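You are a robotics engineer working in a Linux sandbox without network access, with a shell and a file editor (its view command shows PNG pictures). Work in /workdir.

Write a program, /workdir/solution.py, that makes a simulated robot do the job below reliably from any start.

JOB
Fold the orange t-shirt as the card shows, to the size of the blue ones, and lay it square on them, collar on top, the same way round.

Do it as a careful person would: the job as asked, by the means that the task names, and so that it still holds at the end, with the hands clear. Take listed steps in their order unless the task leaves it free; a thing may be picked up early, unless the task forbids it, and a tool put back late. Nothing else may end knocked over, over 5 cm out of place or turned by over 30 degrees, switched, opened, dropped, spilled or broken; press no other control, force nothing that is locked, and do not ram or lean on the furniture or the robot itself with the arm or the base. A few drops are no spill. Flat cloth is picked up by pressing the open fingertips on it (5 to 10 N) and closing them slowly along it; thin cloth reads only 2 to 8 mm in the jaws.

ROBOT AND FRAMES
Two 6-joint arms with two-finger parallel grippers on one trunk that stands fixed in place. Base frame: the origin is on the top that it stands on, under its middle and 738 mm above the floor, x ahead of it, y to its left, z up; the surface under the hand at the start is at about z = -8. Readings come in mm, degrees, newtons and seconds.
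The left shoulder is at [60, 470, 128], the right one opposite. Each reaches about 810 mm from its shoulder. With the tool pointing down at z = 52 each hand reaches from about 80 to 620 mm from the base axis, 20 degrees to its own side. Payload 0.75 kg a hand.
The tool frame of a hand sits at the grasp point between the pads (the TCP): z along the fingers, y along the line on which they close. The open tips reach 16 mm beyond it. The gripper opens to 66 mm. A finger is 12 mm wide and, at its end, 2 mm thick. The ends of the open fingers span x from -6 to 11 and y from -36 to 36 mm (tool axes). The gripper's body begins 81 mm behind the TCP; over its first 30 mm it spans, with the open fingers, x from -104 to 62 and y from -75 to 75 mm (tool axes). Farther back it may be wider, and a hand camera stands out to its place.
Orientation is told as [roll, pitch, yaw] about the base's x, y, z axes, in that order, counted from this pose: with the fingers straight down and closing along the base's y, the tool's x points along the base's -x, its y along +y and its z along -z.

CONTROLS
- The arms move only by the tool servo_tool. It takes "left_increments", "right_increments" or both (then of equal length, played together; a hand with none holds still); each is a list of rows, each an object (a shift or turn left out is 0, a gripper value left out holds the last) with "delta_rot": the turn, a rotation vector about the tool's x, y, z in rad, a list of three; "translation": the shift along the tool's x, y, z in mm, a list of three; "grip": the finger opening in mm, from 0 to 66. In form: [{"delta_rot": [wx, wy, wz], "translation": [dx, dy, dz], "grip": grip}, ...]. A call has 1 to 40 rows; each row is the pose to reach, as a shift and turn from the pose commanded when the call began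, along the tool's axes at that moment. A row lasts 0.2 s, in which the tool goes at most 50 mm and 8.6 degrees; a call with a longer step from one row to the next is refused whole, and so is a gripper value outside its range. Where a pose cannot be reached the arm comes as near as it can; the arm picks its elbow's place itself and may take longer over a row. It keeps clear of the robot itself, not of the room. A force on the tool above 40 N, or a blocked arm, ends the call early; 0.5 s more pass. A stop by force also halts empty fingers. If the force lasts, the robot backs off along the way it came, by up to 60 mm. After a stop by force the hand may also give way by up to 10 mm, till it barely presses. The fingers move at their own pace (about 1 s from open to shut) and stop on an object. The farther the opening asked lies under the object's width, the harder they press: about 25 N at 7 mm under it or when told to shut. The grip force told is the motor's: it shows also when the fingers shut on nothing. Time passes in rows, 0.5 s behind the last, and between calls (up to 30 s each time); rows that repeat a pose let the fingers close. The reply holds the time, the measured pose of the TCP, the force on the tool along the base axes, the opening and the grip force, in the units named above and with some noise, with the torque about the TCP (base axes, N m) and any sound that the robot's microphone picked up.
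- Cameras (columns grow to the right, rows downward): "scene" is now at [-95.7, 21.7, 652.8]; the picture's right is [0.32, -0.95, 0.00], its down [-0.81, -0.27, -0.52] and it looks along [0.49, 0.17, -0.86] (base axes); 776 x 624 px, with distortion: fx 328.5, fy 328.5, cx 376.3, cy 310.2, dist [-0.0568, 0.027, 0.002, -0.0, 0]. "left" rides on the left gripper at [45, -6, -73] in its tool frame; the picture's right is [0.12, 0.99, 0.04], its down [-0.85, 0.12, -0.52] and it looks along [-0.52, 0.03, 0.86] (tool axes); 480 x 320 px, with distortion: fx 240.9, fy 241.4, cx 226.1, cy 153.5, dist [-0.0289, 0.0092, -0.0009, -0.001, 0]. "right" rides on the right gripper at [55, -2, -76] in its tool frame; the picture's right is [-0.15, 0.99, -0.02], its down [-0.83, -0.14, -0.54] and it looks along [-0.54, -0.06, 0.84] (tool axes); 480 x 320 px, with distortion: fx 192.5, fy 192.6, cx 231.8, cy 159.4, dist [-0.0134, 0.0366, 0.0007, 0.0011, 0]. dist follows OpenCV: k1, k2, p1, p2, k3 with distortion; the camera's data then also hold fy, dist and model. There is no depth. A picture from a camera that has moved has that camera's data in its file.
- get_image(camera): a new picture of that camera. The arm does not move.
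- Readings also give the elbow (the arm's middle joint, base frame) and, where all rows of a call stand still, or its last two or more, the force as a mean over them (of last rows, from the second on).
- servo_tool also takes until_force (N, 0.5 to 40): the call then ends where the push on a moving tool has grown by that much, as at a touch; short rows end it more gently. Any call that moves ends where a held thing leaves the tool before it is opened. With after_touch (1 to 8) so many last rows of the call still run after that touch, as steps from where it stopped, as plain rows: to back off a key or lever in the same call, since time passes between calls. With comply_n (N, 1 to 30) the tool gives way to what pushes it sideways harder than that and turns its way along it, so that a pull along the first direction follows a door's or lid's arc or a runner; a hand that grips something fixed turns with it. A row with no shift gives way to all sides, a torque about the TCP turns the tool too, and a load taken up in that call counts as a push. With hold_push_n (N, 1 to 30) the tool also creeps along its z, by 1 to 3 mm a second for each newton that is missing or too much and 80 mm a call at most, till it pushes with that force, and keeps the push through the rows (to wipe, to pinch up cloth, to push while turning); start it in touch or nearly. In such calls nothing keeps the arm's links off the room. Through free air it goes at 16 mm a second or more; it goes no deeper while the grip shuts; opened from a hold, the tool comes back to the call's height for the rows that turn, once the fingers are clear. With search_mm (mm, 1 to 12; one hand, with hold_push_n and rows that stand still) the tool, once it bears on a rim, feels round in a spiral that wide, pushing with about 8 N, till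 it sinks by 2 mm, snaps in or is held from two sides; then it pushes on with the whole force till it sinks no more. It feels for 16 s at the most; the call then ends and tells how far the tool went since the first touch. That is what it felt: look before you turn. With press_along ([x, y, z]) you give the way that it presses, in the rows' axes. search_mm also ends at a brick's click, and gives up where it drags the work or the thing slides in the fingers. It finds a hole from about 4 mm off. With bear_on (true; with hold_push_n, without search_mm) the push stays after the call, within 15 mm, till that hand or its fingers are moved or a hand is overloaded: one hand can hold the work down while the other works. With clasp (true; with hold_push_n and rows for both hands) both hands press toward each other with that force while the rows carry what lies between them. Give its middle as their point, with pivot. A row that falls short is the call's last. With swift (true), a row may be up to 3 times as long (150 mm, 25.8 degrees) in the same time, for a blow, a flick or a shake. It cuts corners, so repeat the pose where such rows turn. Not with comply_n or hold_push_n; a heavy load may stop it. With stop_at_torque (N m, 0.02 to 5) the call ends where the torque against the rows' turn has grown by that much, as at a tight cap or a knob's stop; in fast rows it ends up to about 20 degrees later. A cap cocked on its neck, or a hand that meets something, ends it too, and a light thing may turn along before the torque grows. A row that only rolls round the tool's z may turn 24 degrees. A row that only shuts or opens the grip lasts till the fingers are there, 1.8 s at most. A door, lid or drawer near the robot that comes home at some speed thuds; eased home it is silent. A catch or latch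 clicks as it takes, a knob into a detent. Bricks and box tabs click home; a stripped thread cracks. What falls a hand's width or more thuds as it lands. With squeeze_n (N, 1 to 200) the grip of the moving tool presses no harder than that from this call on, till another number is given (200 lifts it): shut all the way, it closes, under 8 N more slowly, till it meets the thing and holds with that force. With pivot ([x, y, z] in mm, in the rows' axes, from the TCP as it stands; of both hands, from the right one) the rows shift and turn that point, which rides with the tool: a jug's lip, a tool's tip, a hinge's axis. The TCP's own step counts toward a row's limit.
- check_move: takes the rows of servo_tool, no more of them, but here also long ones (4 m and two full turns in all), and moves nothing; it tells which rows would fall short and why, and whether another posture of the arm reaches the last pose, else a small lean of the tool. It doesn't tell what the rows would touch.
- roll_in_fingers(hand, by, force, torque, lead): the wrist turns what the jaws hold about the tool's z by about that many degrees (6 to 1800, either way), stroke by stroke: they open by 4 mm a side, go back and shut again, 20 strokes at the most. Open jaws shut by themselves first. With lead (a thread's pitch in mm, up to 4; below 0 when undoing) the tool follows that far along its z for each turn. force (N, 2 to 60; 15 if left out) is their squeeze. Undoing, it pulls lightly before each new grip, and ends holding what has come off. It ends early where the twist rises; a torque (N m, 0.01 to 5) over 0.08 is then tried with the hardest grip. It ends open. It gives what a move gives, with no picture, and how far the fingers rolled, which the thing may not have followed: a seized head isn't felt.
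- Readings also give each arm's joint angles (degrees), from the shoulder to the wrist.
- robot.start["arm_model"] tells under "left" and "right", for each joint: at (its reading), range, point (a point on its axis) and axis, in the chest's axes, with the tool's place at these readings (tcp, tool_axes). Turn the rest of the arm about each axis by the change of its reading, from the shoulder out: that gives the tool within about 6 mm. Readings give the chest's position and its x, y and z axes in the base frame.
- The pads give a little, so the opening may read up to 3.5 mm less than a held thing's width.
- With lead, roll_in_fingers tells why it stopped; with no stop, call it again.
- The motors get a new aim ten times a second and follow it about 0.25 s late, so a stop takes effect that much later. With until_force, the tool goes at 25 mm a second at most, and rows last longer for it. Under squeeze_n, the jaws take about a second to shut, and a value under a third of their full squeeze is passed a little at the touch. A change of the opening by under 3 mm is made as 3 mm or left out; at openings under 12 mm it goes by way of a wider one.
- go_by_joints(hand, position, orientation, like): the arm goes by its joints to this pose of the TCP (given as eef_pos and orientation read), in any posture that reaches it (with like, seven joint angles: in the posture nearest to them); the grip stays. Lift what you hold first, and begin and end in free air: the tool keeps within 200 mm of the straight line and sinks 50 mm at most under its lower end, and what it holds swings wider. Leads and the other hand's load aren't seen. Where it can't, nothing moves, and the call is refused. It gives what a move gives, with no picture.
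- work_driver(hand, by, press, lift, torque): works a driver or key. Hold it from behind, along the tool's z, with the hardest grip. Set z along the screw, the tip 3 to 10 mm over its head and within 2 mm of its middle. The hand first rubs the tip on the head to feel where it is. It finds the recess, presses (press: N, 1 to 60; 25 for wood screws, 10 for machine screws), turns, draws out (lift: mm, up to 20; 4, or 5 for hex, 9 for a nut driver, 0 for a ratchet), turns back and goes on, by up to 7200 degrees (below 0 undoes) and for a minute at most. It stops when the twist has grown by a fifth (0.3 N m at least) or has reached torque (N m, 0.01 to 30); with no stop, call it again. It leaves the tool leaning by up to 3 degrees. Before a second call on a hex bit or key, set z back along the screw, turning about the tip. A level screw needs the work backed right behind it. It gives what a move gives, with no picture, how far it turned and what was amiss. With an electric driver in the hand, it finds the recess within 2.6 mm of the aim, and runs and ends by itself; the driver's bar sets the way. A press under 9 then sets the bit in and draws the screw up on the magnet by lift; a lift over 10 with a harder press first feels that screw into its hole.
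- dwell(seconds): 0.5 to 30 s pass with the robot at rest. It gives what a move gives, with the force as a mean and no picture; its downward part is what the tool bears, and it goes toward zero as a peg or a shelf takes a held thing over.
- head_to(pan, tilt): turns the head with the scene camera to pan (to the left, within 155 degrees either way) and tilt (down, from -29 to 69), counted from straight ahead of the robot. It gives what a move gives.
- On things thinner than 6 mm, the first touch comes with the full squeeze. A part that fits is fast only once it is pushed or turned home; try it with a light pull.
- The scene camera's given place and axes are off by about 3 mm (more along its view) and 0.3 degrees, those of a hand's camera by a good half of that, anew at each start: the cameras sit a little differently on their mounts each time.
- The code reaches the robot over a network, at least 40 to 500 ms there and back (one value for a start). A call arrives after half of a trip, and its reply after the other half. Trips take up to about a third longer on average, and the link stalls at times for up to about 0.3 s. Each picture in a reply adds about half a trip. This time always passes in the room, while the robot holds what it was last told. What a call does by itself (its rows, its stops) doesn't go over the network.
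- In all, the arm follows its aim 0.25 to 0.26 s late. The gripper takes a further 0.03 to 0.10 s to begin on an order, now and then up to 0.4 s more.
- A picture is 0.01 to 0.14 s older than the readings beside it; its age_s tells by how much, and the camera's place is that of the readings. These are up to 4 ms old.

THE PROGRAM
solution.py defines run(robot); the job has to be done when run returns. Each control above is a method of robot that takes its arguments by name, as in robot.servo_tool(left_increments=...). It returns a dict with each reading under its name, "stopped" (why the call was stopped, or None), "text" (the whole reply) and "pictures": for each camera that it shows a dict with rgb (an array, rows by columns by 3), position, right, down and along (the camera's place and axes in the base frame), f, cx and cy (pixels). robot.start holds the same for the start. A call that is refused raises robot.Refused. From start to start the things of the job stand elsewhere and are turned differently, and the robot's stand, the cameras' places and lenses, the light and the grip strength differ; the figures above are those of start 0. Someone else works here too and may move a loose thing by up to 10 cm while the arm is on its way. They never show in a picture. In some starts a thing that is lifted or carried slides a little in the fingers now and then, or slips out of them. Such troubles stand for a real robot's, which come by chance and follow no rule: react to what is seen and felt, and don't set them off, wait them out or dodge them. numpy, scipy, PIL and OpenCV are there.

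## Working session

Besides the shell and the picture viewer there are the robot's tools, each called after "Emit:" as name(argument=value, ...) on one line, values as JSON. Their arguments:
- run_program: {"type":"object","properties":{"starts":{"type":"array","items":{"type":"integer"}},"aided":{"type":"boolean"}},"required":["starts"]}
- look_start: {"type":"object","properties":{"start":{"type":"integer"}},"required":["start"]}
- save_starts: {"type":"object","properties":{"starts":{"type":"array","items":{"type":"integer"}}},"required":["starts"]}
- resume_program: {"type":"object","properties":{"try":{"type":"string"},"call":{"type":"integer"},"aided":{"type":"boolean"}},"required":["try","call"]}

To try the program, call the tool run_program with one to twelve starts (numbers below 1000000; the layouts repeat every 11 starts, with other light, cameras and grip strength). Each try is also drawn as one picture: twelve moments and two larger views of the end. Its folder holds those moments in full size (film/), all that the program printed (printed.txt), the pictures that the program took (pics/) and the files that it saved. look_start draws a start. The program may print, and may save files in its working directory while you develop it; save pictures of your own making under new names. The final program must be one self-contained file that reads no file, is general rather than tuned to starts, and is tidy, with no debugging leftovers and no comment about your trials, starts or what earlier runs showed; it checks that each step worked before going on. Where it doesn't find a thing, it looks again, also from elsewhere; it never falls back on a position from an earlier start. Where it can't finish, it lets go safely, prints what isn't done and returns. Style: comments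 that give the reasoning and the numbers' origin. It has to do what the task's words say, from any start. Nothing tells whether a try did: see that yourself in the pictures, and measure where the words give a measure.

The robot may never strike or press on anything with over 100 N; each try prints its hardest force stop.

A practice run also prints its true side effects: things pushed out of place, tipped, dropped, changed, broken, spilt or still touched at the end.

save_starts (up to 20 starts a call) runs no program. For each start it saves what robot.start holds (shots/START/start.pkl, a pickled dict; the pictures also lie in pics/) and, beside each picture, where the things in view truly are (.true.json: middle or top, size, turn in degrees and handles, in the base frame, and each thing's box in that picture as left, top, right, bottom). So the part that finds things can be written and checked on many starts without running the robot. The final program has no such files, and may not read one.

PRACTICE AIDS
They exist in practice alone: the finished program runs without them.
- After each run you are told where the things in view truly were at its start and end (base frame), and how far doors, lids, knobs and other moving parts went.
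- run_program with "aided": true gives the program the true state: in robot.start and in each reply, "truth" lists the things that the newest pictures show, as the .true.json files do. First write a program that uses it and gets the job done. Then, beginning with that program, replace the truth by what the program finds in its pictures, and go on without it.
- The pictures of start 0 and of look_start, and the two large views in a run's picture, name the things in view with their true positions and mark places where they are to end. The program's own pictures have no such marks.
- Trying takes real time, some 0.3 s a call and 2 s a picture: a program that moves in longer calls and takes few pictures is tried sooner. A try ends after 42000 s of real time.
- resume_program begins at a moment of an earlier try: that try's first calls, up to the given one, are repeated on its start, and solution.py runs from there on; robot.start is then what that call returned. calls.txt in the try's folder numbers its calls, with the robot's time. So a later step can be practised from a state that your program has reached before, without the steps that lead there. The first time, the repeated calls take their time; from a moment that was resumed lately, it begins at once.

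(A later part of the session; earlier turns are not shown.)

```bash
cd /workdir && cat src/40_handling.py src/45_pushing.py
```

```text
# ---------------------------------------------------------------------------
# Handling cloth: the moves that all steps of the job are made of.
# ---------------------------------------------------------------------------

TRAVEL_Z = 115.0    # fingertips at this height pass over the heap and the pile
HEAD_TILT = 54      # so the scene camera shows the whole table

# Where the fingertips meet on the cloth and how they get there.  In a scoop the inner finger pins
# the cloth down at that point, and the outer one comes along the table in the direction of closing.
Grip = namedtuple("Grip", "point closing opening scoop")


def corner_grip(shirt, tip, depth=14, opening=44):
    """The fingers straddle a corner and pleat up all its layers.  The less cloth
    stands out beyond the grip, the less can stay folded over when it is laid down."""
    out = shirt.pointing(tip)
    return Grip(tip - depth * out, left_of(out), opening, False)


def edge_grip(edge, inward, depth):
    """The fingers take an edge by its two faces, which leaves no pleat in it."""
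    return Grip(edge + depth * inward, inward, min(depth + 16, 66), True)


def parked(hand):
    """An aim beside the work, out of the scene camera's way."""
    return np.array([300.0, 440.0 * SIDE[hand], 230.0, 0.0, 0.0, 0.0, 50.0])


def clear_of_mast(hand, aim):
    """The aim, leant so far that the hand's body stays off the trunk."""
    for extra in range(0, 45, 2):
        leant = within_reach(hand, changed(aim, lean=aim[4:6] - extra * unit(aim[:2])))
        if leant is not None and mast_gap(balls(hand, leant)) > MARGIN:
            return leant
    raise Trouble(f"the {hand} hand cannot get to {np.round(aim[:3])}")


def apart(aims):
    """The aims, with two hands leant away from each other as far as their bodies need."""
    if len(aims) == 1:
        return aims
    for extra in range(0, 60, 4):
        leant = {hand: clear_of_mast(hand, changed(aim, lean=aim[4:6] + extra * unit(aims[OTHER[hand]][:2] - aim[:2])))
                 for hand, aim in aims.items()}
        if gap(*(balls(hand, aim) for hand, aim in leant.items())) > MARGIN:
            return leant
    raise Trouble("the hands would be in each other's way")


def facing(hand, point, z, inward, opening, lean=26):
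    """The aim of one of two hands that work close together: the fingers close across the line between
    the hands and point inward along it, which keeps the hands' bodies apart."""
    yaw = wrap(heading(inward) + 90 * SIDE[hand]) - 90 * SIDE[hand]
    return np.array([*point, z, yaw, *(lean * inward), opening])


class Handling:
    def __init__(self, robot):
        self.robot = robot
        self.arms = Arms(robot)
        self.table = 0.0    # height of the table
        self.floor = {hand: 0.0 for hand in HANDS}    # the same, as each arm reads it
        self.pile = None    # the blue shirts, as last seen

    def picture(self, camera="scene"):
        return self.robot.get_image(camera=camera)["pictures"][camera]

    def search(self, find, name):
        """What a function finds in a new picture; if it finds nothing, the head looks again from other angles."""
        found = find(self.picture())
        for pan in (35, -35, 0):
            if found is None:
                self.robot.head_to(pan=pan, tilt=HEAD_TILT)
                found = find(self.picture())
                self.robot.head_to(pan=0, tilt=HEAD_TILT)
        if found is None:
            raise Trouble(f"{name} is not in view")
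        return found

    def look(self, height=4):
        """The shirt as it lies now, its border taken to be this far above the table."""
        def find(picture):
            shirt = Shirt(picture, self.table + height)
            return shirt if shirt.area > 8000 else None    # even as a heap it covers over 15000 mm2

        return self.search(find, "the orange shirt")

    def travel(self, aims):
        """Takes empty hands up and through free air; by the joints where a straight way would twist an arm too far."""
        arms = self.arms
        rise = {hand: changed(arms.aim[hand], z=TRAVEL_Z) for hand in aims if arms.aim[hand][2] < TRAVEL_Z - 30}
        smooth = {hand: aim for hand, aim in aims.items() if arms.can_follow(hand, [rise.get(hand, arms.aim[hand]), aim])}
        if rise or smooth:
            arms.go(rise, smooth)
        for hand, aim in aims.items():
            if hand in arms.unsure or hand not in smooth:
                arms.jump(hand, clear_of_mast(hand, aim))

    def park(self, hands=HANDS):
        self.travel({hand: parked(hand) for hand in hands})

    def recover(self):
        """Sets down what the hands hold and parks them."""
        arms = self.arms
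        try:
            high = [hand for hand in HANDS if arms.aim[hand][6] == 0 and arms.opening(hand) >= 1 and arms.aim[hand][2] > 100]
            if high:
                self.park([hand for hand in HANDS if hand not in high])
                arms.go(apart({hand: self.carried(hand, at(arms.aim[hand], 80)) for hand in high}))
            self.let_go([hand for hand in HANDS if dist(arms.aim[hand][:3], parked(hand)[:3]) > 40])
            self.park()
        except (Trouble, self.robot.Refused):
            # Backing off along the fingers needs no knowledge of the pose.
            rows = [{"translation": [0, 0, -back], "grip": 40} for back in (2, 4, 30, 60)]
            self.robot.servo_tool(left_increments=rows, right_increments=rows)
            for hand in HANDS:
                arms.aim[hand][6] = 40
                arms.jump(hand, parked(hand))

    def attempt(self, step, *arguments, tries=3):
        """Does a step that begins with a new look; if it goes wrong, lets go and does it again."""
        for tries_left in reversed(range(tries)):
            try:
                return step(*arguments)
            except (Trouble, self.robot.Refused) as trouble:
                log('TROUBLE', step.__name__, trouble)  #DEV
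                self.recover()
                if not tries_left:
                    raise Trouble(str(trouble)) from trouble

    def hover(self, aims, above=32):
        """Brings the hands over their aims.  Returns the aims, shifted against what the soft joints miss."""
        arms = self.arms
        arms.go(apart({hand: clear_of_mast(hand, changed(aim, z=max(TRAVEL_Z, aim[2] + 70))) for hand, aim in aims.items()}),
                {hand: changed(aim, by=[0, 0, above]) for hand, aim in aims.items()})
        misses = {hand: aim[:2] - arms.measured(hand)[:2] for hand, aim in aims.items()}
        if max(np.linalg.norm(miss) for miss in misses.values()) > 25:
            arms.unsure.update(aims)
            raise Trouble("a hand did not get to its place")
        return {hand: changed(aim, by=at(0.7 * misses[hand], 0)) for hand, aim in aims.items()}

    def correction(self, hand, shirt, point):
        """From a point of the scene camera's map to where a hovering hand's own camera sees it."""
        shift = hand_camera_shift(self.picture(hand), shirt, point, shirt.z - self.table + self.floor[hand])
        self.robot.note(shift, point)  #DEV
        if shift is None:
            raise Trouble("the shirt is not where it was seen")
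        return shift

    def stances(self, grips, slack):
        """The best aims for these grips, or None; a hand without a grip stays where it is."""
        if any(grip.point[0] < 80 or dist(self.pile.points, grip.point).min() < 35 for grip in grips.values()):
            return None
        return best_postures([postures(hand, at(grips[hand].point, self.floor[hand]), grips[hand].closing, slack)
                              if hand in grips else [(0, None, balls(hand, within_reach(hand, self.arms.aim[hand])))]
                              for hand in HANDS])

    def pinch(self, shirt, grips, slack=45, lift=30, aims=None):
        """Pinches up cloth from the table with one hand or both.  Returns the hand cameras' corrections."""
        for g in grips.values(): self.robot.mark(g.point - g.closing * g.opening * (1 if g.scoop else .5), g.point + g.closing * g.opening * (0 if g.scoop else .5))  #DEV
        aims = aims or self.stances(grips, slack)
        if aims is None:
            raise Trouble("the cloth is out of reach there")
        sweeps, starts = {}, {}
        for hand, grip in grips.items():
            line = left_of(toward(aims[hand][3]))
            inward = grip.scoop * line * np.sign(line @ grip.closing)
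            # Tilted by 5 degrees, the outer finger is on the table when the inner one is on the cloth.
            sweeps[hand] = inward * grip.opening / 2
            starts[hand] = changed(aims[hand], by=at(-sweeps[hand], 0), lean=aims[hand][4:6] + 5 * inward, grip=grip.opening)
        starts = self.hover(starts, shirt.z - self.table + 30)
        if shirt.z - self.table < 10:
            shifts = {hand: self.correction(hand, shirt, grip.point - sweeps[hand]) for hand, grip in grips.items()}
        else:
            # A thick edge looks different from each camera, so here only the scene camera checks that nothing has moved.
            shifts = {hand: np.zeros(2) for hand in grips}
            if value_at(shirt.distance, self.look(shirt.z - self.table).points).max() > 12:
                raise Trouble("the shirt is not where it was seen")

        def closing(share, height):
            """The aims with the fingers so far shut; at height 0 they press with 5 N."""
            legs = {}
            for hand, aim in starts.items():
                lower_tip = (1 - share) * aim[6] / 2 * max(abs(tool_axes(aim)[2, 1]) - np.sin(np.radians(5)), 0)
                shift = at(shifts[hand] + share * sweeps[hand], height + lower_tip - 5 * give(hand, aim))
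                legs[hand] = clear_of_mast(hand, changed(aim, by=shift, grip=(1 - share) * aim[6]))
            return legs

        rise = [closing(1, 0), closing(1, 1.5), closing(1, 3), {**closing(1, lift), "rows": 2}]
        try:
            # At their full squeeze the closing fingers jolt the arm into a stop on force.
            self.arms.go({**closing(0, 1.5), "rows": 3}, closing(0.2, 0), closing(0.5, -1), closing(0.8, -1), *rise, squeeze_n=20)
        except Slip:    # also told when a pleat collapses between the fingers
            self.arms.go(*rise)
        self.check_hold(grips)
        return shifts

    def check_hold(self, hands):
        for hand in hands:
            if self.arms.opening(hand) < 1.0:    # cloth reads 2 mm or more, empty jaws 0
                raise Trouble(f"the {hand} hand holds nothing")

    def let_go(self, hands, away=None, opening=30):
        """Opens, draws the fingers off the cloth and parks."""
        if not hands:
            return
        aims = {hand: self.arms.aim[hand] for hand in hands}
        away = away or {hand: np.zeros(2) for hand in hands}
        self.arms.go(*[{hand: changed(aim, by=at(share * away[hand], rise), grip=opening) for hand, aim in aims.items()}
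                       for share, rise in ((0, 1.5), (0.2, 3), (0.6, 6), (1, 30), (1, 78))])
        self.park(hands)

    def carried(self, hand, point, turn=0.0, lean=0.0):
        """The aim that takes a holding hand to a point, as upright as it can be, turned as far as its wrist allows."""
        arm = heading(outward(hand, point))
        yaw = arm + np.clip(self.arms.aim[hand][3] + turn - arm, -160, 160)
        return clear_of_mast(hand, changed(self.arms.aim[hand], to=point, yaw=yaw, lean=lean))

    def tilted(self, hand, point, lean, turn=0.0, ground=0.0):
        """Like carried, with as much of a lean as keeps the hand's body above the ground."""
        for share in np.linspace(1, 0, 11):
            aim = self.carried(hand, point, turn, share * lean)
            body = balls(hand, aim)[4:]
            if (body[:, 2] - body[:, 3]).min() > self.floor[hand] + ground + 18:
                break
        return aim

    def span(self):
        """From the right hand's aim to the left one's."""
        return self.arms.aim["left"][:2] - self.arms.aim["right"][:2]

    def pair(self, middle, z, width, angle=90.0):
        """Aims for both hands, the left one lying from the right one in the direction angle."""
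        turn = wrap(angle - heading(self.span()))
        return apart({hand: self.carried(hand, at(middle + SIDE[hand] * width / 2 * toward(angle), self.floor[hand] + z),
                                         turn) for hand in HANDS})

    def lift_pair(self, middle, z, angle=90.0):
        """Lifts what both hands hold, then swings them round each other at a constant distance."""
        start = (self.arms.aim["left"][:3] + self.arms.aim["right"][:3]) / 2
        width, first = dist(self.arms.aim["left"][:3], self.arms.aim["right"][:3]), heading(self.span())
        self.arms.go(*[self.pair(start[:2] + share * (middle - start[:2]), start[2] + rise * (z - start[2]),
                                 width, first + share * wrap(angle - first))
                       for share, rise in ((0.15, 0.4), (0.55, 0.8), (1, 1))])
        self.check_hold(HANDS)

    def stretch(self, limit):
        """Draws the hands apart till the cloth holds the soft arms back.  Returns their distance then."""
        arms, lags = self.arms, []
        while True:
            width = np.linalg.norm(self.span())
            reached = dist(arms.measured("left")[:2], arms.measured("right")[:2])
            lags.append(width - reached)
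            # Friction alone leaves the hands up to about 14 mm short.
            if lags[-1] > max(min(lags), 12) + 9 or width >= limit - 1:
                log('stretch', width, reached)  #DEV
                return reached
            step = at(unit(self.span()) * min(20, (limit - width) / 2), 0)
            arms.go({hand: changed(arms.aim[hand], by=SIDE[hand] * step) for hand in HANDS})


# ---------------------------------------------------------------------------
# Sliding the pile.  Only the middle of the table is within reach of both hands,
# and both the folding and the laying need it.  So the pile is slid aside, then
# to the middle, and at last, with the shirt on it, back to where it stood.
# ---------------------------------------------------------------------------

MM_PER_DEGREE = 2.5    # a corner of the pile is 140 mm from its middle
# A thing that slides on a table turns by d / r^2 per mm, where the force passes its middle by d.
GYRATION = 75.0        # that r for the pile: the mean radius of its underside

# A push on the side whose inward normal has the heading face, at a point of the pile, which shifts and turns
# the pile so much; all in the pile's axes, from its middle.
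Push = namedtuple("Push", "face contact shift turn")


def possible_pushes(pile):
    """Pushes in which the pile follows two fingertips without slipping."""
    pushes = []
    for face, slant, lever in itertools.product((0, 90, 180, 270), range(-28, 29, 7), range(-36, 37, 6)):
        depth, half = np.roll([pile.length, pile.width], face // 90) / 2
        aside = -(lever + depth * toward(slant)[1]) / toward(slant)[0]
        for length in range(20, 360, 15):
            turn = np.degrees(lever * length / GYRATION**2)
            if abs(aside) < half - 48 and abs(turn) < 55:    # both fingers stay off the corners
                pushes.append(Push(face, aside * toward(face + 90) - depth * toward(face),
                                   length * toward(face + slant + turn / 2), turn))
    return pushes


def pushed(pile, push, share):
    """The pile's axes, from its middle, after a share of a push."""
    start = Frame(pile.middle, pile.along)
    return Frame(start.place(*(share * push.shift)), toward(heading(pile.along) + share * push.turn))


def still_to_go(frame, goal):
    return np.array([*frame.local(goal.origin), MM_PER_DEGREE * wrap(heading(goal.along) - heading(frame.along))])


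def trespass(points):
    """By how much points come too near the trunk's foot, the arms' base plates or the table's far edge."""
    x, y = points.T
    return max((60 - np.hypot(x, y)).max(), np.minimum(185 - x, abs(y) - 350).max(), x.max() - 530, 0)


class Pushing(Handling):
    home = None        # where the pile has to end, from its middle
    stacked = False    # whether the orange shirt lies on it
    turned = None      # by how much a push has turned it since it was last seen; None if there was no push

    def see_pile(self):
        """Finds the pile anew.  If someone has moved it from its place before the robot did, that is its place now."""
        before = self.pile
        if self.stacked:
            angle = heading(before.along) + (self.turned or 0)
            self.pile = self.search(lambda picture: find_stack(picture, self.table, angle), "the pile")
        else:
            self.pile = self.search(lambda picture: find_pile(picture, self.table), "the pile")
        if before is None or (self.turned is None and dist(before.middle, self.home.origin) < 1):
            self.home = Frame(self.pile.middle, self.pile.along)
        self.turned = None
        log('pile', self.pile.middle, heading(self.pile.along), self.pile.width, self.pile.length)  #DEV

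    def push_aims(self, push, hand, lean):
        """A hand's aims for a push, from 25 mm short of the pile on; None if its arm cannot follow them."""
        aims, yaw = [], heading(self.pile.along) + push.face
        arm = heading(outward(hand, pushed(self.pile, push, 0.5).place(*push.contact)))
        yaw = arm + wrap(yaw + push.turn / 2 - arm, 180) - push.turn / 2
        # The tips push the lowest shirt at half its height; leaning fingers lie 0.2 mm a degree lower than they read.
        z = self.floor[hand] + 10 + 0.2 * lean
        # The soft pile yields by 6 mm.
        for share, ahead in ((0, -25), (0, 2), (1 / 3, 6), (2 / 3, 6), (1, 6)):
            frame = pushed(self.pile, push, share)
            normal = toward(heading(frame.along) + push.face)
            aims.append(np.array([*(frame.place(*push.contact) + ahead * normal), z,
                                  yaw + share * push.turn, *(lean * normal), 66.0]))
            if elbow(hand, aims[-1]) is None:
                return None
        return aims if all(mast_gap(balls(hand, aim)) > MARGIN for aim in aims) else None

    def plan_push(self, goal):
        """The push that gets the pile nearest to a goal, or to where one more push would get it there."""
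        pile, pushes = self.pile, possible_pushes(self.pile)
        effects = np.array([[*push.shift, MM_PER_DEGREE * push.turn] for push in pushes])
        rests = np.array([still_to_go(pushed(pile, push, 1), goal) for push in pushes])
        costs = (cKDTree(np.vstack([effects, np.zeros(3)])).query(rests)[0] + 0.6 * np.linalg.norm(rests, axis=1)
                 + 0.03 * np.linalg.norm(effects, axis=1))
        rim = [(u * pile.length / 2, v * pile.width / 2) for u, v in itertools.product((-1, 0, 1), repeat=2)]

        def nearness(frame, points):
            return trespass(np.array([frame.place(*point) for point in points]))

        allowed = 5 + max(nearness(frame, rim) for frame in (Frame(pile.middle, pile.along), goal))
        for push in (pushes[index] for index in np.argsort(costs)[:1500]):
            fingers = [push.contact - 25 * toward(push.face) + side * 35 * toward(push.face + 90) for side in (1, -1)]
            if all(nearness(pushed(pile, push, share), rim + fingers) <= allowed for share in (0, 0.35, 0.7, 1)):
                # The fingers lean forward, so that they touch only the lowest shirt.
                for lean, hand in itertools.product((22, 30, 14), HANDS):
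                    aims = self.push_aims(push, hand, lean)
                    if aims:
                        return push, hand, aims
        raise Trouble("no hand can push the pile that way")

    def sweep(self, hand, aims, turn):
        """Takes a hand along aims that move the pile, and makes up on the way for what the soft arm sags and trails."""
        self.travel({hand: changed(aims[0], z=TRAVEL_Z)})
        # The hand may hide a part of the pile, but no blue may show beside where it was.
        u, v = Frame(self.pile.middle, self.pile.along).local(places(largest(is_blue(level_map(self.picture(), self.table + 26)))))
        if np.count_nonzero((abs(u) > self.pile.length / 2 + 22) | (abs(v) > self.pile.width / 2 + 22)) > 600:
            raise Trouble("the pile is not where it was seen")
        self.turned = turn
        lag = np.array([0, 0, 4.0])
        for index, aim in enumerate(aims):
            self.arms.go({hand: changed(aim, by=lag), "step": 35})
            lag = np.clip(lag + [0.6, 0.6, 1] * (aim - self.arms.measured(hand))[:3], [-12, -12, -2 if index else 4], [12, 12, 20])
        self.arms.go({hand: changed(self.arms.aim[hand], by=at(-aims[-1][4:6], 15))}, {hand: changed(self.arms.aim[hand], by=at(-aims[-1][4:6], 90))})
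        self.park([hand])

    def push_pile(self, goal):
        push, hand, aims = self.plan_push(goal)
        log('push', hand, push.face, push.contact, '->', pushed(self.pile, push, 1).origin, heading(pushed(self.pile, push, 1).along))  #DEV
        self.sweep(hand, aims, push.turn)

    def drag_pile(self, goal):
        """Draws the bare pile along an arc, by two fingertips pressed lightly into its top."""
        pile, hand = self.pile, HANDS[self.side > 0]
        way, turn = goal.origin - pile.middle, wrap(heading(goal.along) - heading(pile.along))
        if abs(turn) > 0.35 * np.linalg.norm(way) + 8:    # twisted on the spot, the shirts would shift on each other
            way, turn = way + [0, -120 * self.side], turn / 2
        start = toward(heading(way) - turn / 2)
        lever = np.clip(GYRATION**2 * np.radians(turn) / max(np.linalg.norm(way), 1), -45, 45)
        spot = 15 * start - lever * left_of(start)
        arm = heading(outward(hand, pile.middle + way / 2))
        yaw = arm + wrap(heading(way) - arm, 180) - turn / 2
        log('drag', hand, way, turn)  #DEV
        aims = []
        for share in np.linspace(0, 1, 3 + int(np.linalg.norm(way) / 90)):
            chord = share * np.linalg.norm(way) * np.sinc(share * turn / 360) / np.sinc(turn / 360)
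            point = (pile.middle + chord * toward(heading(start) + share * turn / 2)
                     + np.linalg.norm(spot) * toward(heading(spot) + share * turn))
            aims.append(clear_of_mast(hand, np.array([*point, self.floor[hand] + 22, yaw + share * turn, 0, 0, 66])))
        self.sweep(hand, aims, turn)

    def slide_pile(self, goal, arrived):
        """Slides the pile toward a goal until a function of the shift and turn still to go says that it has arrived."""
        for _ in range(9):
            self.see_pile()
            if arrived(goal.origin - self.pile.middle, wrap(heading(goal.along) - heading(self.pile.along))):
                return
            with suppress(Trouble):
                self.attempt(self.push_pile if self.stacked else self.drag_pile, goal, tries=1)
        raise Trouble("the pile does not get to where it is slid")
```

```bash
cd /workdir && cat src/50_spreading.py src/60_folding.py
```

```text
# ---------------------------------------------------------------------------
# Step 1 of the card: face down, spread flat.
# ---------------------------------------------------------------------------

HEM_X = 122.0    # the spread shirt reaches from here, just before the trunk, to the end of the arms' common reach


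class Spreading(Pushing):
    side = 1    # the side of the table, 1 for the left, on which the pile does not stand

    def feel_table(self):
        """Sets both hands down on bare spots, a little deeper each time, till the table holds them up."""
        colours = level_map(self.picture(), 0.0)
        room = ndimage.distance_transform_edt(~(largest(is_orange(colours)) | largest(is_blue(colours))))
        aims = {}
        for hand in HANDS:
            spots = np.array([(x, y * SIDE[hand]) for y in (130, 200, 270, 340) for x in (440, 480, 330, 140)], float)
            spot = spots[np.argmax(np.minimum(value_at(room, spots), 60))]
            aims[hand] = changed(parked(hand), to=at(spot, 0), yaw=heading(outward(hand, spot)), grip=20)
        aims = self.hover(aims, 20)
        for z in range(-2, -40, -5):
            self.arms.go({**{hand: changed(aim, z=z) for hand, aim in aims.items()}, "step": 8})
            self.floor = {hand: self.arms.measured(hand)[2] for hand in HANDS}
            if min(self.floor.values()) > z + 1.5:
                break
        self.table = float(np.mean(list(self.floor.values())))
        self.park()

    def survey(self):
        for hand in HANDS:
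            self.arms.jump(hand, parked(hand))
        self.robot.head_to(pan=0, tilt=HEAD_TILT)
        self.feel_table()
        self.see_pile()
        self.side = 1 if self.pile.middle[1] < 0 else -1

    def lengthwise(self):
        """Both hands can lay the shirt only along x; of the two ways, the one nearer to the pile's own."""
        return np.array([np.sign(self.home.along[0]) or 1.0, 0.0])

    def clear_table(self):
        """Slides the pile beyond the reach of the spread shirt's sleeves."""
        self.slide_pile(Frame([320, -385 * self.side], self.lengthwise()),
                        lambda *_: (self.side * self.pile.points[:, 1]).max() < -262)

    def draw_out(self, height):
        """Takes a heap in its middle at this height and drags it away from the pile, so that an end of the shirt trails."""
        arms, side = self.arms, self.side
        middle = self.look(height - 10).points.mean(0)
        hand = "left" if middle[1] + 30 * side > 0 else "right"
        aim = changed(parked(hand), to=at(middle, self.floor[hand] + height), yaw=heading(outward(hand, middle)))
        arms.go({hand: changed(aim, z=140)}, {hand: aim, "step": 35},
                *[{hand: changed(aim, by=[0, 0, -1.2 * k], grip=0)} for k in (1, 2, 3, 4, 5)],
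                {hand: changed(aim, z=200, grip=0)}, squeeze_n=20)
        self.check_hold([hand])
        arms.go({hand: self.carried(hand, [310, -70 * side, 370])},
                {hand: self.carried(hand, [310, side * (250 if SIDE[hand] == side else 190), 45]), "step": 45})
        self.let_go([hand])
        return "heap"

    def pass_on(self, hand):
        """Lets the shirt hang from one hand, trails its lowest point on the table and takes that with the other."""
        arms, other = self.arms, OTHER[hand]
        if arms.aim[other][6] == 0:
            aside = arms.aim[hand][:2] + 50 * SIDE[hand] * unit(self.span())
            arms.go({hand: self.carried(hand, at(aside, 330))},
                    {hand: self.carried(hand, at(aside, 420)), other: changed(arms.aim[other], grip=50)})
        arms.go({hand: self.carried(hand, [285, -60 * SIDE[hand], 520]), other: parked(other)}, {},
                {hand: self.carried(hand, [300, 205 * SIDE[hand], 250]), "step": 40})
        self.check_hold([hand])
        shirt = self.look()
        self.pinch(shirt, {other: corner_grip(shirt, shirt.farthest([0, SIDE[other]]), 17)})

    def lay_diagonally(self, shirt, turn):
        """From any grip the lowest point is a far end of the shirt, so passing it on ends with one hand at a
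        corner of the hem and the other at the opposite shoulder.  Laid down so, it shows a third corner."""
        for angle in turn - 90 * self.side + np.array([0, 45, -45, 90, -90, 135, -135, 180]):
            tip = shirt.farthest(toward(angle))
            hand = "left" if tip[1] + 100 * toward(angle)[1] > 0 else "right"
            grips = {hand: corner_grip(shirt, tip, 17)}
            if self.stances(grips, 90):
                break
        self.pinch(shirt, grips, slack=90)
        self.pass_on(hand)
        self.pass_on(OTHER[hand])
        y = 25 * self.side
        self.arms.go(self.pair([340, y], 340, 400))
        width = self.stretch(480)
        self.arms.go(self.pair([450, y], 310, width), {**self.pair([180, y], 30, width), "step": 45})
        self.let_go(HANDS)
        return "diagonal"

    def corner_grips(self, shirt, left, right):
        """Grips of the left and the right hand on these two points, or None if the arms would have to cross."""
        grips = {"left": corner_grip(shirt, left, 13, 40), "right": corner_grip(shirt, right, 13, 40)}
        return grips if abs(wrap(heading(left - right) - 90)) < 140 and self.stances(grips, 90) else None

    def hang(self, shirt, grips, width):
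        """Lets the shirt hang from two grips that are at most this far apart.  Returns their distance."""
        self.pinch(shirt, grips, slack=90)
        self.lift_pair(np.array([340, 0]), 445)
        return self.stretch(width)

    def lay_by_hem(self, shirt, grips):
        """Lays the shirt toward the robot; the side that faced the robot comes to lie underneath."""
        width = self.hang(shirt, grips, 298)
        self.robot.snap()  #DEV
        self.arms.go(*[{**self.pair([x, 0], z, width), "step": step}
                       for x, z, step in ((550, 428, 40), (HEM_X + 70, 40, 45), (HEM_X, 12, 30))])
        self.let_go(HANDS, away={hand: np.array([-12, 15 * SIDE[hand]]) for hand in HANDS})
        return "hem"

    def lay_by_shoulders(self, shirt, grips):
        """Lays the shirt so that its hem lies open and, once taken up, leaves the front facing the robot."""
        width = self.hang(shirt, grips, 275)
        if len(self.look(200).white_print()) > 300:
            # The front faces the robot already.  Sideways on, the hands can swap sides and so keep it that way.
            angle, legs = 90 - 90 * self.side, [(300, -110, 430), (290, 215, 130), (290, 215, 60)]
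        else:
            angle, legs = 90, [(500, 0, 425), (200, 0, 100), (150, 0, 45)]
        log('shoulders', angle)  #DEV
        self.lift_pair(np.array([legs[0][0], self.side * legs[0][1]]), legs[0][2], angle)
        self.arms.go(*[{**self.pair([x, self.side * y], z, width, angle), "step": 42} for x, y, z in legs[1:]])
        self.let_go(HANDS)
        return "shoulders" if angle == 90 else "sideways"

    def fetch(self, shirt, corners):
        """Drags the shirt by the farther of two corners to where both hands reach them."""
        tip = max(corners.left, corners.right, key=lambda point: dist(point, [280, 0]))
        way = np.array([280, 0]) - (corners.left + corners.right) / 2
        hand = "left" if tip[1] + way[1] / 2 > 0 else "right"
        self.pinch(shirt, {hand: corner_grip(shirt, tip)}, slack=90)
        self.arms.go({hand: self.carried(hand, at(tip + way, 50))})
        self.let_go([hand])
        return "fetch"

    def lay_anew(self, shirt, pattern, done):
        """Takes the next step toward the spread shirt and returns its name; done lists the steps so far."""
        if shirt.area < 45000 and done[-1:] != ["heap"] and done[-2:] != ["failed"] * 2:
            return self.draw_out(25 if done else 48)
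        hem, shoulders = pattern.hem, pattern.shoulders
        # Taken straight, the hem keeps the upper side up; taken crosswise, it turns the shirt over.
        straight, crosswise = (hem.left, hem.right), (hem.right, hem.left)
        if done[-1:] == ["sideways"]:
            hem_ways = [straight]
        elif pattern.face_up or done[-1:] == ["shoulders"]:
            hem_ways = [crosswise]
        else:
            hem_ways = [straight, crosswise]
        if done[-3:] == ["hem"] * 3:
            hem_ways = []
        stuck = done[-2:] == ["failed"] * 2 or (len(done) > 6 and "diagonal" not in done[-7:])
        if pattern.score > 23 and not stuck:
            for most in (55, 100):
                for lay, corners, ways in ((self.lay_by_hem, hem, hem_ways),
                                           (self.lay_by_shoulders, shoulders, itertools.permutations(shoulders[:2]))):
                    for way in ways if corners.miss < most and dist(corners.left, corners.right) > 150 else ():
                        grips = self.corner_grips(shirt, *way)
                        if grips:
                            return lay(shirt, grips)
        return self.lay_diagonally(shirt, (0, 0, 50, -50)[len(done) % 4])

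    def spread_out(self):
        done = []
        for _ in range(16):
            shirt = self.look()
            pattern = Pattern(shirt)
            log('pattern', shirt.area, float(pattern.score), heading(pattern.along), 'hem', pattern.hem.miss, 'sh', pattern.shoulders.miss, 'up', pattern.face_up)  #DEV
            if shirt.area > 120000 and abs(heading(pattern.along)) < 20 and len(shirt.white_print()) < 300:
                spread = Spread(shirt)
                log('spread', spread.origin, heading(spread.along), 'w', spread.width, 'l', spread.length, 'sl', spread.sleeve, 'miss', spread.missing)  #DEV
                # A smooth shirt measures about 310 by 418 mm; a sleeve that reaches under 168 mm may be tucked under.
                fault = max(294 - spread.width, 406 - spread.length, 168 - spread.sleeve, spread.missing - 16)
                if fault <= 2 * max(done.count("hem") - 2, 0) and dist(spread.origin, [HEM_X, 0]) < 45:
                    return
            if self.arms.reply['time_s'] > self.cap: raise SystemExit  #DEV
            try:
                done.append(self.attempt(self.lay_anew, shirt, pattern, done, tries=1))
            except Trouble:
                done.append("failed")
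            log('STEP', done[-1])  #DEV
        raise Trouble("the shirt does not come to lie spread out")


# ---------------------------------------------------------------------------
# Steps 2 and 3 of the card: sides and sleeves in, hem up to the collar.
# ---------------------------------------------------------------------------


def end_grips(oblong, depth):
    """Grips of both hands on the end of an oblong that is opposite the collar, a little in from its corners."""
    u, v = oblong.local(oblong.points)
    grips = {}
    for side in (1, -1):
        out = np.median(border(u, side * v, u.min() + 25, u.min() + 60)) - 24
        edge = oblong.place(-np.median(border(side * v, -u, out - 10, out + 10)), side * out)
        grips["left" if side * oblong.along[0] > 0 else "right"] = edge_grip(edge, oblong.along, depth)
    return grips


class Folding(Spreading):
    def fold_side(self, shirt, middle, side):
        """Folds one side in by its sleeve and its corner of the hem; the edge stays taut between the hands."""
        inward = -side * middle.across
        corner, sleeve = shirt.farthest(-inward - middle.along), shirt.farthest(0.6 * middle.along - inward)
        sleeve_hand, hem_hand = HANDS[::side]
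        grips = {sleeve_hand: edge_grip(sleeve, -shirt.pointing(sleeve), 22), hem_hand: corner_grip(shirt, corner, 11, 34)}
        shifts = self.pinch(shirt, grips, slack=60, lift=14)
        radii = {hand: side * middle.local(grip.point)[1] - self.pile.width / 2 for hand, grip in grips.items()}
        hinges = {hand: grip.point + shifts[hand] + radii[hand] * inward for hand, grip in grips.items()}
        hinges[hem_hand] -= 6 * middle.along
        log('fold', *radii.values())  #DEV

        def leg(across, up, rest, lean):
            """Each hand so many radii inward and up from its hinge.  The round fold takes up 20 mm of the flap.
            The short flap at the hem is too stiff to turn over by itself, so that hand rolls it over."""
            return {**apart({hand: self.tilted(
                hand, at(hinges[hand] + inward * (across * radii[hand] - max(across, 0) * 20),
                         self.floor[hand] + up * radii[hand] + rest + (5 if hand == sleeve_hand else 0)),
                -inward * lean * (1 if hand == hem_hand else 0.3)) for hand in HANDS}), "step": 32}

        self.arms.go(leg(-0.62, 0.5, 28, 35), leg(0, 0.75, 26, 70), leg(0.9, 0.2, 32, 70), leg(1, 0, 20, 60))
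        self.check_hold(HANDS)
        self.let_go(HANDS, away={hand: 20 * inward for hand in HANDS}, opening=24)

    def fold_left_side(self):
        shirt = self.look()
        self.fold_side(shirt, Spread(shirt), 1)

    def fold_right_side(self):
        """The second fold runs parallel to the first, the pile's width from it."""
        shirt = self.look()
        x, y = shirt.points.T
        edge = border(x, y, x.min() + 70, x.max() - 50)
        slope, start = np.polyfit(72 + 4 * np.arange(len(edge)), edge, 1)
        first = Frame([x.min(), start], [1, slope])
        log('edge', first.origin, heading(first.along))  #DEV
        self.fold_side(shirt, Frame(first.place(0, -self.pile.width / 2), first.along), -1)

    def fold_hem_up(self):
        shirt = self.look(8)
        strip = Oblong(shirt.points, [1, 0])
        grips = end_grips(strip, 26)
        shifts = self.pinch(shirt, grips, lift=14)
        half = dist(grips["left"].point, grips["right"].point) / 2 + 4
        # The round fold takes up 10 mm.  The hem stays 8 to 30 mm short of the collar, so that it does not stick out.
        end = np.clip(2 * (strip.length - self.pile.length) - 10, strip.length - 30, strip.length - 8) - 26

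        def leg(u, z, lean):
            return {**apart({hand: self.tilted(hand, at(strip.place(u, SIDE[hand] * half) + shifts[hand], self.floor[hand] + z),
                                               -lean * strip.along) for hand in HANDS}), "step": 32}

        # Up and down at 45 degrees, the cloth hangs straight from the hands and does not drag the rest along.
        self.arms.go(leg(95, 100, 0), leg(end / 2, end / 2, 0), leg(end - 130, 158, 10), leg(end - 45, 73, 20), leg(end, 24, 20))
        self.check_hold(HANDS)
        self.let_go(HANDS, away={hand: 25 * strip.along for hand in HANDS}, opening=26)

    def check_size(self, oblong, length, leeway):
        """Raises Trouble unless the shirt is folded to the pile's width and this length, with nothing sticking out."""
        u, v = oblong.local(oblong.points)
        beyond = max(abs(v).max() - oblong.width / 2, abs(u - oblong.length / 2).max() - oblong.length / 2)
        log('size', oblong.middle, heading(oblong.along), 'w', oblong.width, 'l', oblong.length, 'beyond', beyond, 'fill', len(u) / oblong.width / oblong.length)  #DEV
        if max(abs(oblong.width - self.pile.width), abs(oblong.length - length) * self.pile.length / length, beyond) > 17 + leeway:
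            raise Trouble(f"the shirt is folded to {oblong.width:.0f} by {oblong.length:.0f} mm, with {beyond:.0f} mm sticking out")

    def fold(self, leeway):
        self.attempt(self.fold_left_side)
        self.attempt(self.fold_right_side)
        self.check_size(Oblong(self.look(8).points, [1, 0]), 2 * self.pile.length, leeway)
        self.attempt(self.fold_hem_up)
        self.check_size(squared(self.look(14).mask, 0), self.pile.length, leeway)
```

```bash
cd /workdir && cat src/70_stacking.py; echo ------------; cat dev/src_030/70_stacking.py; echo ------------; cat dev/b10_hang.py; echo -----; cat dev/exp6.py; cat dev/build.sh; cat dev/b8.py; ls dev
```

```text
# ---------------------------------------------------------------------------
# Step 4 of the card: turn it over, onto the pile.  The packet and the pile are
# set collar to collar, and the packet is turned like the page of a book.
# ---------------------------------------------------------------------------

HINGE = np.array([303.0, 0.0])    # the middle of the stretch over which both hands can work side by side
HINGE_GAP = 30.0


class Stacking(Folding):
    def slide_packet(self, angle, goal, wanted):
        """Slides the folded shirt, whose heading is about angle, to a place and a wanted heading.
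        Four fingertips pin all its layers together, so that it keeps its shape."""
        packet = squared(self.look(14).mask, angle)
        turn = wrap(wanted - heading(packet.along))
        log('slide', packet.middle, heading(packet.along), packet.width, packet.length, '->', goal, wanted)  #DEV

        def leg(share, z, step):
            # In a turn the soft arms cut the corner, by about 14 mm each in 90 degrees.
            line, half = toward(90 + (share - 1 / 3) * turn), 60 + 14 * share * abs(turn) / 90
            middle = packet.middle + share * (goal - packet.middle)
            return {**{hand: facing(hand, middle + SIDE[hand] * half * line, self.floor[hand] + z, -SIDE[hand] * line, 60)
                       for hand in HANDS}, "step": step}

        self.arms.go(leg(0, 80, 48), *[leg(share, 9, 25) for share in np.linspace(0, 1, 7)], leg(1, 80, 40))
        self.park()

    def set_side_by_side(self):
        """Slides the packet and the pile collar to collar."""
        along = self.lengthwise()
        reach = (self.pile.length + HINGE_GAP) / 2 * along
        if along[0] < 0:
            self.attempt(self.slide_packet, 0, HINGE + reach, 0)
        else:
            self.attempt(self.slide_packet, 0, HINGE + 0.3 * reach, 90, tries=1)
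            self.attempt(self.slide_packet, 90, HINGE + reach, 180, tries=1)
        self.slide_pile(Frame(HINGE - reach - [0, 230 * self.side], along), lambda way, turn: abs(way[0]) < 25 and abs(turn) < 20)
        self.slide_pile(Frame(HINGE - reach, along), lambda way, turn: np.linalg.norm(way) < 20 and abs(turn) < 12)

    def holding(self, frame, spots, back, z, pitch=0, step=32):
        """A leg with the hands over their spots (u, v) in a frame, so much nearer to its collar and pointing toward that."""
        return {**{hand: pitched(facing(hand, frame.place(u + back, v), self.floor[hand] + z, -np.sign(v) * frame.across, 0),
                                 pitch * frame.along) for hand, (u, v) in spots.items()}, "step": step}

    def turn_over_onto_pile(self, H=95, depth=30):
        """The fold is carried low over the packet: the bend that runs along it keeps the side flaps shut."""
        arms, pile, shirt = self.arms, self.pile, self.look(14)
        packet = squared(shirt.mask, heading(-pile.along))
        log('packet', packet.middle, heading(packet.along), packet.width, packet.length)  #DEV
        grips = end_grips(packet, depth)
        spots = {hand: packet.local(grip.point) for hand, grip in grips.items()}
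        self.pinch(shirt, grips, lift=14, aims=self.holding(packet, spots, 0, 0))
        # 3 mm outward each keep the fold taut.
        spots = {hand: (u, v + 3 * np.sign(v)) for hand, (u, v) in spots.items()}
        arms.go(*[self.holding(packet, spots, *leg) for leg in ((20, 70), (80, H, -12), (180, H, -25))])
        self.check_hold(HANDS)
        self.robot.snap('scene', 'left')  #DEV
        spots = {hand: (u + (pile.length - packet.length) / 2, -v) for hand, (u, v) in spots.items()}
        self.stacked = True
        arms.go(self.holding(pile, spots, 160, H + 10, 28), self.holding(pile, spots, 93, PILE_HEIGHT + 135, 20))
        self.robot.snap('scene', 'left')  #DEV
        arms.go(self.holding(pile, spots, 20, PILE_HEIGHT + 60, 28), self.holding(pile, spots, -3, PILE_HEIGHT + 27, 28))
        self.robot.snap('scene')  #DEV
        self.check_hold(HANDS)
        self.let_go(HANDS, away={hand: -22 * pile.along for hand in HANDS})

    def pat(self):
        """Presses the air out of the packet, from the collar to the fold."""
        def leg(u, z):
            spots = {hand: (u, 56 * SIDE[hand] * np.sign(self.pile.along[0])) for hand in HANDS}
            aims = self.holding(self.pile, spots, 0, PILE_HEIGHT + z)
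            return {**{hand: changed(aims[hand], grip=44) for hand in HANDS}, "step": 40 if z > 30 else 22}

        self.arms.go(leg(0.75 * self.pile.length, 80),
                     *[leg(share * self.pile.length, z) for share in (0.75, 0.5, 0.22) for z in (55, 4, 4, 55)])
        self.park()


class Job(Stacking):
    def work(self):
        self.attempt(self.survey)
        self.clear_table()
        self.spread_out()
        self.fold(20)
        self.set_side_by_side()
        self.attempt(self.turn_over_onto_pile, tries=1)
        self.look(54)
        self.slide_pile(self.home, lambda way, turn: np.linalg.norm(way) < 25 and abs(turn) < 14)
------------
# ---------------------------------------------------------------------------
# Step 4 of the card: turn it over, onto the pile.
# ---------------------------------------------------------------------------


class Stacking(Folding):
    def slide_packet(self, angle, goal, wanted):
        """Slides the folded shirt, whose heading is about angle, to a place and a wanted heading.
        Four fingertips pin all its layers together, so that it keeps its shape."""
        packet = squared(self.look(14).mask, angle)
        turn = wrap(wanted - heading(packet.along))
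        log('slide', packet.middle, heading(packet.along), packet.width, packet.length)  #DEV

        def leg(share, z, step):
            # In a turn the soft arms cut the corner, by about 14 mm each in 90 degrees.
            line, half = toward(90 + (share - 1 / 3) * turn), 60 + 14 * share * abs(turn) / 90
            middle = packet.middle + share * (goal - packet.middle)
            return {**{hand: facing(hand, middle + SIDE[hand] * half * line, self.floor[hand] + z, -SIDE[hand] * line, 60)
                       for hand in HANDS}, "step": step}

        self.arms.go(leg(0, 80, 48), *[leg(share, 9, 25) for share in np.linspace(0, 1, 7)], leg(1, 80, 40))
        self.park()

    def swap_places(self):
        """Slides the packet aside and the pile into the middle.  Turning the packet over will swap its ends,
        so it is left pointing against the pile."""
        goal = np.array([280, 190 * self.side])
        if self.lengthwise()[0] < 0:
            self.attempt(self.slide_packet, 0, goal, 0)
        else:
            self.attempt(self.slide_packet, 0, np.array([320, 100 * self.side]), -90 * self.side, tries=1)
            self.attempt(self.slide_packet, -90 * self.side, goal, 180, tries=1)
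        self.slide_pile(Frame([305, -55 * self.side], self.lengthwise()), lambda rest: rest < 28)

    def holding(self, frame, spots, back, z, pitch=0, step=32):
        """A leg with the hands over their spots (u, v) in a frame, so much nearer to its collar and pointing toward that."""
        return {**{hand: pitched(facing(hand, frame.place(u + back, v), self.floor[hand] + z, -np.sign(v) * frame.across, 0),
                                 pitch * frame.along) for hand, (u, v) in spots.items()}, "step": step}

    def turn_over_onto_pile(self):
        """Hung from its fold, the packet stays flat.  It is laid down with the other face up, the collar first."""
        arms, pile, shirt = self.arms, self.pile, self.look(14)
        packet = squared(shirt.mask, heading(-pile.along))
        log('packet', packet.middle, heading(packet.along), packet.width, packet.length)  #DEV
        grips = end_grips(packet, 30)
        spots = {hand: packet.local(grip.point) for hand, grip in grips.items()}
        self.pinch(shirt, grips, lift=14, aims=self.holding(packet, spots, 0, 0))
        hang = packet.length - 30
        arms.go(self.holding(packet, spots, 35, 100), self.holding(packet, spots, 60, hang + PILE_HEIGHT + 35))
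        self.check_hold(HANDS)
        self.robot.snap()  #DEV
        # 3 mm outward each keep the fold taut.
        spots = {hand: (u + (pile.length - packet.length) / 2, -v - 3 * np.sign(v)) for hand, (u, v) in spots.items()}
        frame, top = Frame(pile.origin, pile.along), PILE_HEIGHT
        self.stacked = True
        for tries_left in (2, 1, 0):
            # The loose ends are swept over the table and the pile's edge, or the hem would curl under.
            arms.go(*[self.holding(frame, spots, *leg) for leg in (
                (hang + 70, top + hang + 30), (hang + 70, top + hang - 30), (hang + 30, top + hang - 55, 5),
                (hang - 100, top + hang - 55, 20), (30, top + 65, 30), (6, top + 20, 32))])
            self.check_hold(HANDS)
            points = self.look(top + 14).points
            laid = Oblong(points[pile.local(points)[0] > 55], pile.along, by_sides=False)
            miss = pile.place((pile.length + packet.length) / 2, 0) - laid.place(laid.length, 0) + 6 * pile.along
            log('laid', Frame([0, 0], pile.along).local(miss), laid.width)  #DEV
            frame.origin = frame.origin + miss * min(1, 30 / max(np.linalg.norm(miss), 1))
            if (abs(miss @ pile.across) < 7 and -18 < miss @ pile.along < 12) or not tries_left:
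                break
            arms.go(self.holding(frame, spots, 70, top + 110, 20), self.holding(frame, spots, hang - 40, top + hang + 35))
        arms.go(self.holding(frame, spots, 0, top + 18, 32))
        self.let_go(HANDS, away={hand: -35 * pile.along for hand in HANDS})

    def pat(self):
        """Presses the air out of the packet, from the collar to the fold."""
        def leg(u, z):
            spots = {hand: (u, 56 * SIDE[hand] * np.sign(self.pile.along[0])) for hand in HANDS}
            aims = self.holding(self.pile, spots, 0, PILE_HEIGHT + z)
            return {**{hand: changed(aims[hand], grip=44) for hand in HANDS}, "step": 40 if z > 30 else 22}

        self.arms.go(leg(0.75 * self.pile.length, 80),
                     *[leg(share * self.pile.length, z) for share in (0.75, 0.5, 0.22) for z in (55, 4, 4, 55)])
        self.park()


class Job(Stacking):
    def work(self):
        self.attempt(self.survey)
        self.clear_table()
        self.spread_out()
        self.fold(20)
        self.swap_places()
        self.attempt(self.turn_over_onto_pile, tries=1)
        self.look(54)
        self.attempt(self.pat, tries=1)
        self.look(54)
        self.slide_pile(self.home, lambda rest: rest < 28)
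------------
def body(self, robot):
    self.see_pile()
    arms, pile, shirt = self.arms, self.pile, self.look(14)
    packet = squared(shirt.mask, heading(-pile.along))
    grips = end_grips(packet, 34)
    spots = {hand: packet.local(grip.point) for hand, grip in grips.items()}
    self.pinch(shirt, grips, lift=14, aims=self.holding(packet, spots, 0, 0))
    spots = {hand: (u, v + 3 * np.sign(v)) for hand, (u, v) in spots.items()}
    first = [self.holding(packet, spots, *leg) for leg in ((25, 90), (90, 170), (125, 215))]
    spots = {hand: (34, -v) for hand, (u, v) in spots.items()}
    leg = lambda x, z, p=0: self.holding(pile, spots, pile.length - 34 - x, z, p, 40)
    arms.go(*first, leg(-75, 255), leg(-40, 245)); robot.snap('scene', 'left', 'right')
    arms.go(leg(-35, 218), leg(25, 222), leg(75, 208, 8)); robot.snap('scene', 'left')
    arms.go(leg(130, 160, 20), leg(165, 105, 28), leg(182, PILE_HEIGHT + 24, 28)); robot.snap()
    self.let_go(HANDS, away={hand: -22 * pile.along for hand in HANDS})
    self.look(54)
    log(robot.T['centre'], robot.T['corners']); log(robot.B['corners'])
-----
def run(robot):
    robot = Spy(robot); job = robot.job = Job(robot); job.cap = 260; mock_hooks(job, robot)
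    try: job.work()
    except Trouble as e: log('GAVE UP', e)
    except SystemExit: log('CAP')
#!/bin/sh
cd /workdir && cat src/*.py dev/trace.py dev/ids.py $1 > solution.py
def body(job, robot):
    job.see_pile(); job.home = Frame(job.pile.middle, job.pile.along)
    if type(robot.r).__name__ == 'Mock': job.fold(100)
    job.set_side_by_side()
    job.attempt(job.turn_over_onto_pile, tries=1)
    job.look(54)
    job.slide_pile(job.home, lambda way, turn: np.linalg.norm(way) < 25 and abs(turn) < 14)
b1.py
b10.py
b10_hang.py
b2.py
b3.py
b4.py
b5.py
b6.py
b7.py
b8.py
b9.py
bc.py
build.sh
cam.py
data.py
exp2.py
exp3.py
exp4.py
exp5.py
exp6.py
exp7.py
fit1.py
fit2.py
fit3.py
half.npy
ids.py
last.sh
lib.py
lib0.py
lib1.py
looks.py
mock.py
mocktest.py
neck.py
pick.py
pile2.py
piles.py
pushsim.py
reach2.py
res.py
res.sh
runmock.py
seq.py
sh2.py
sheet.py
spreads.pkl
src_010
src_011
src_026
src_030
trace.py
util.py
wide.py
```

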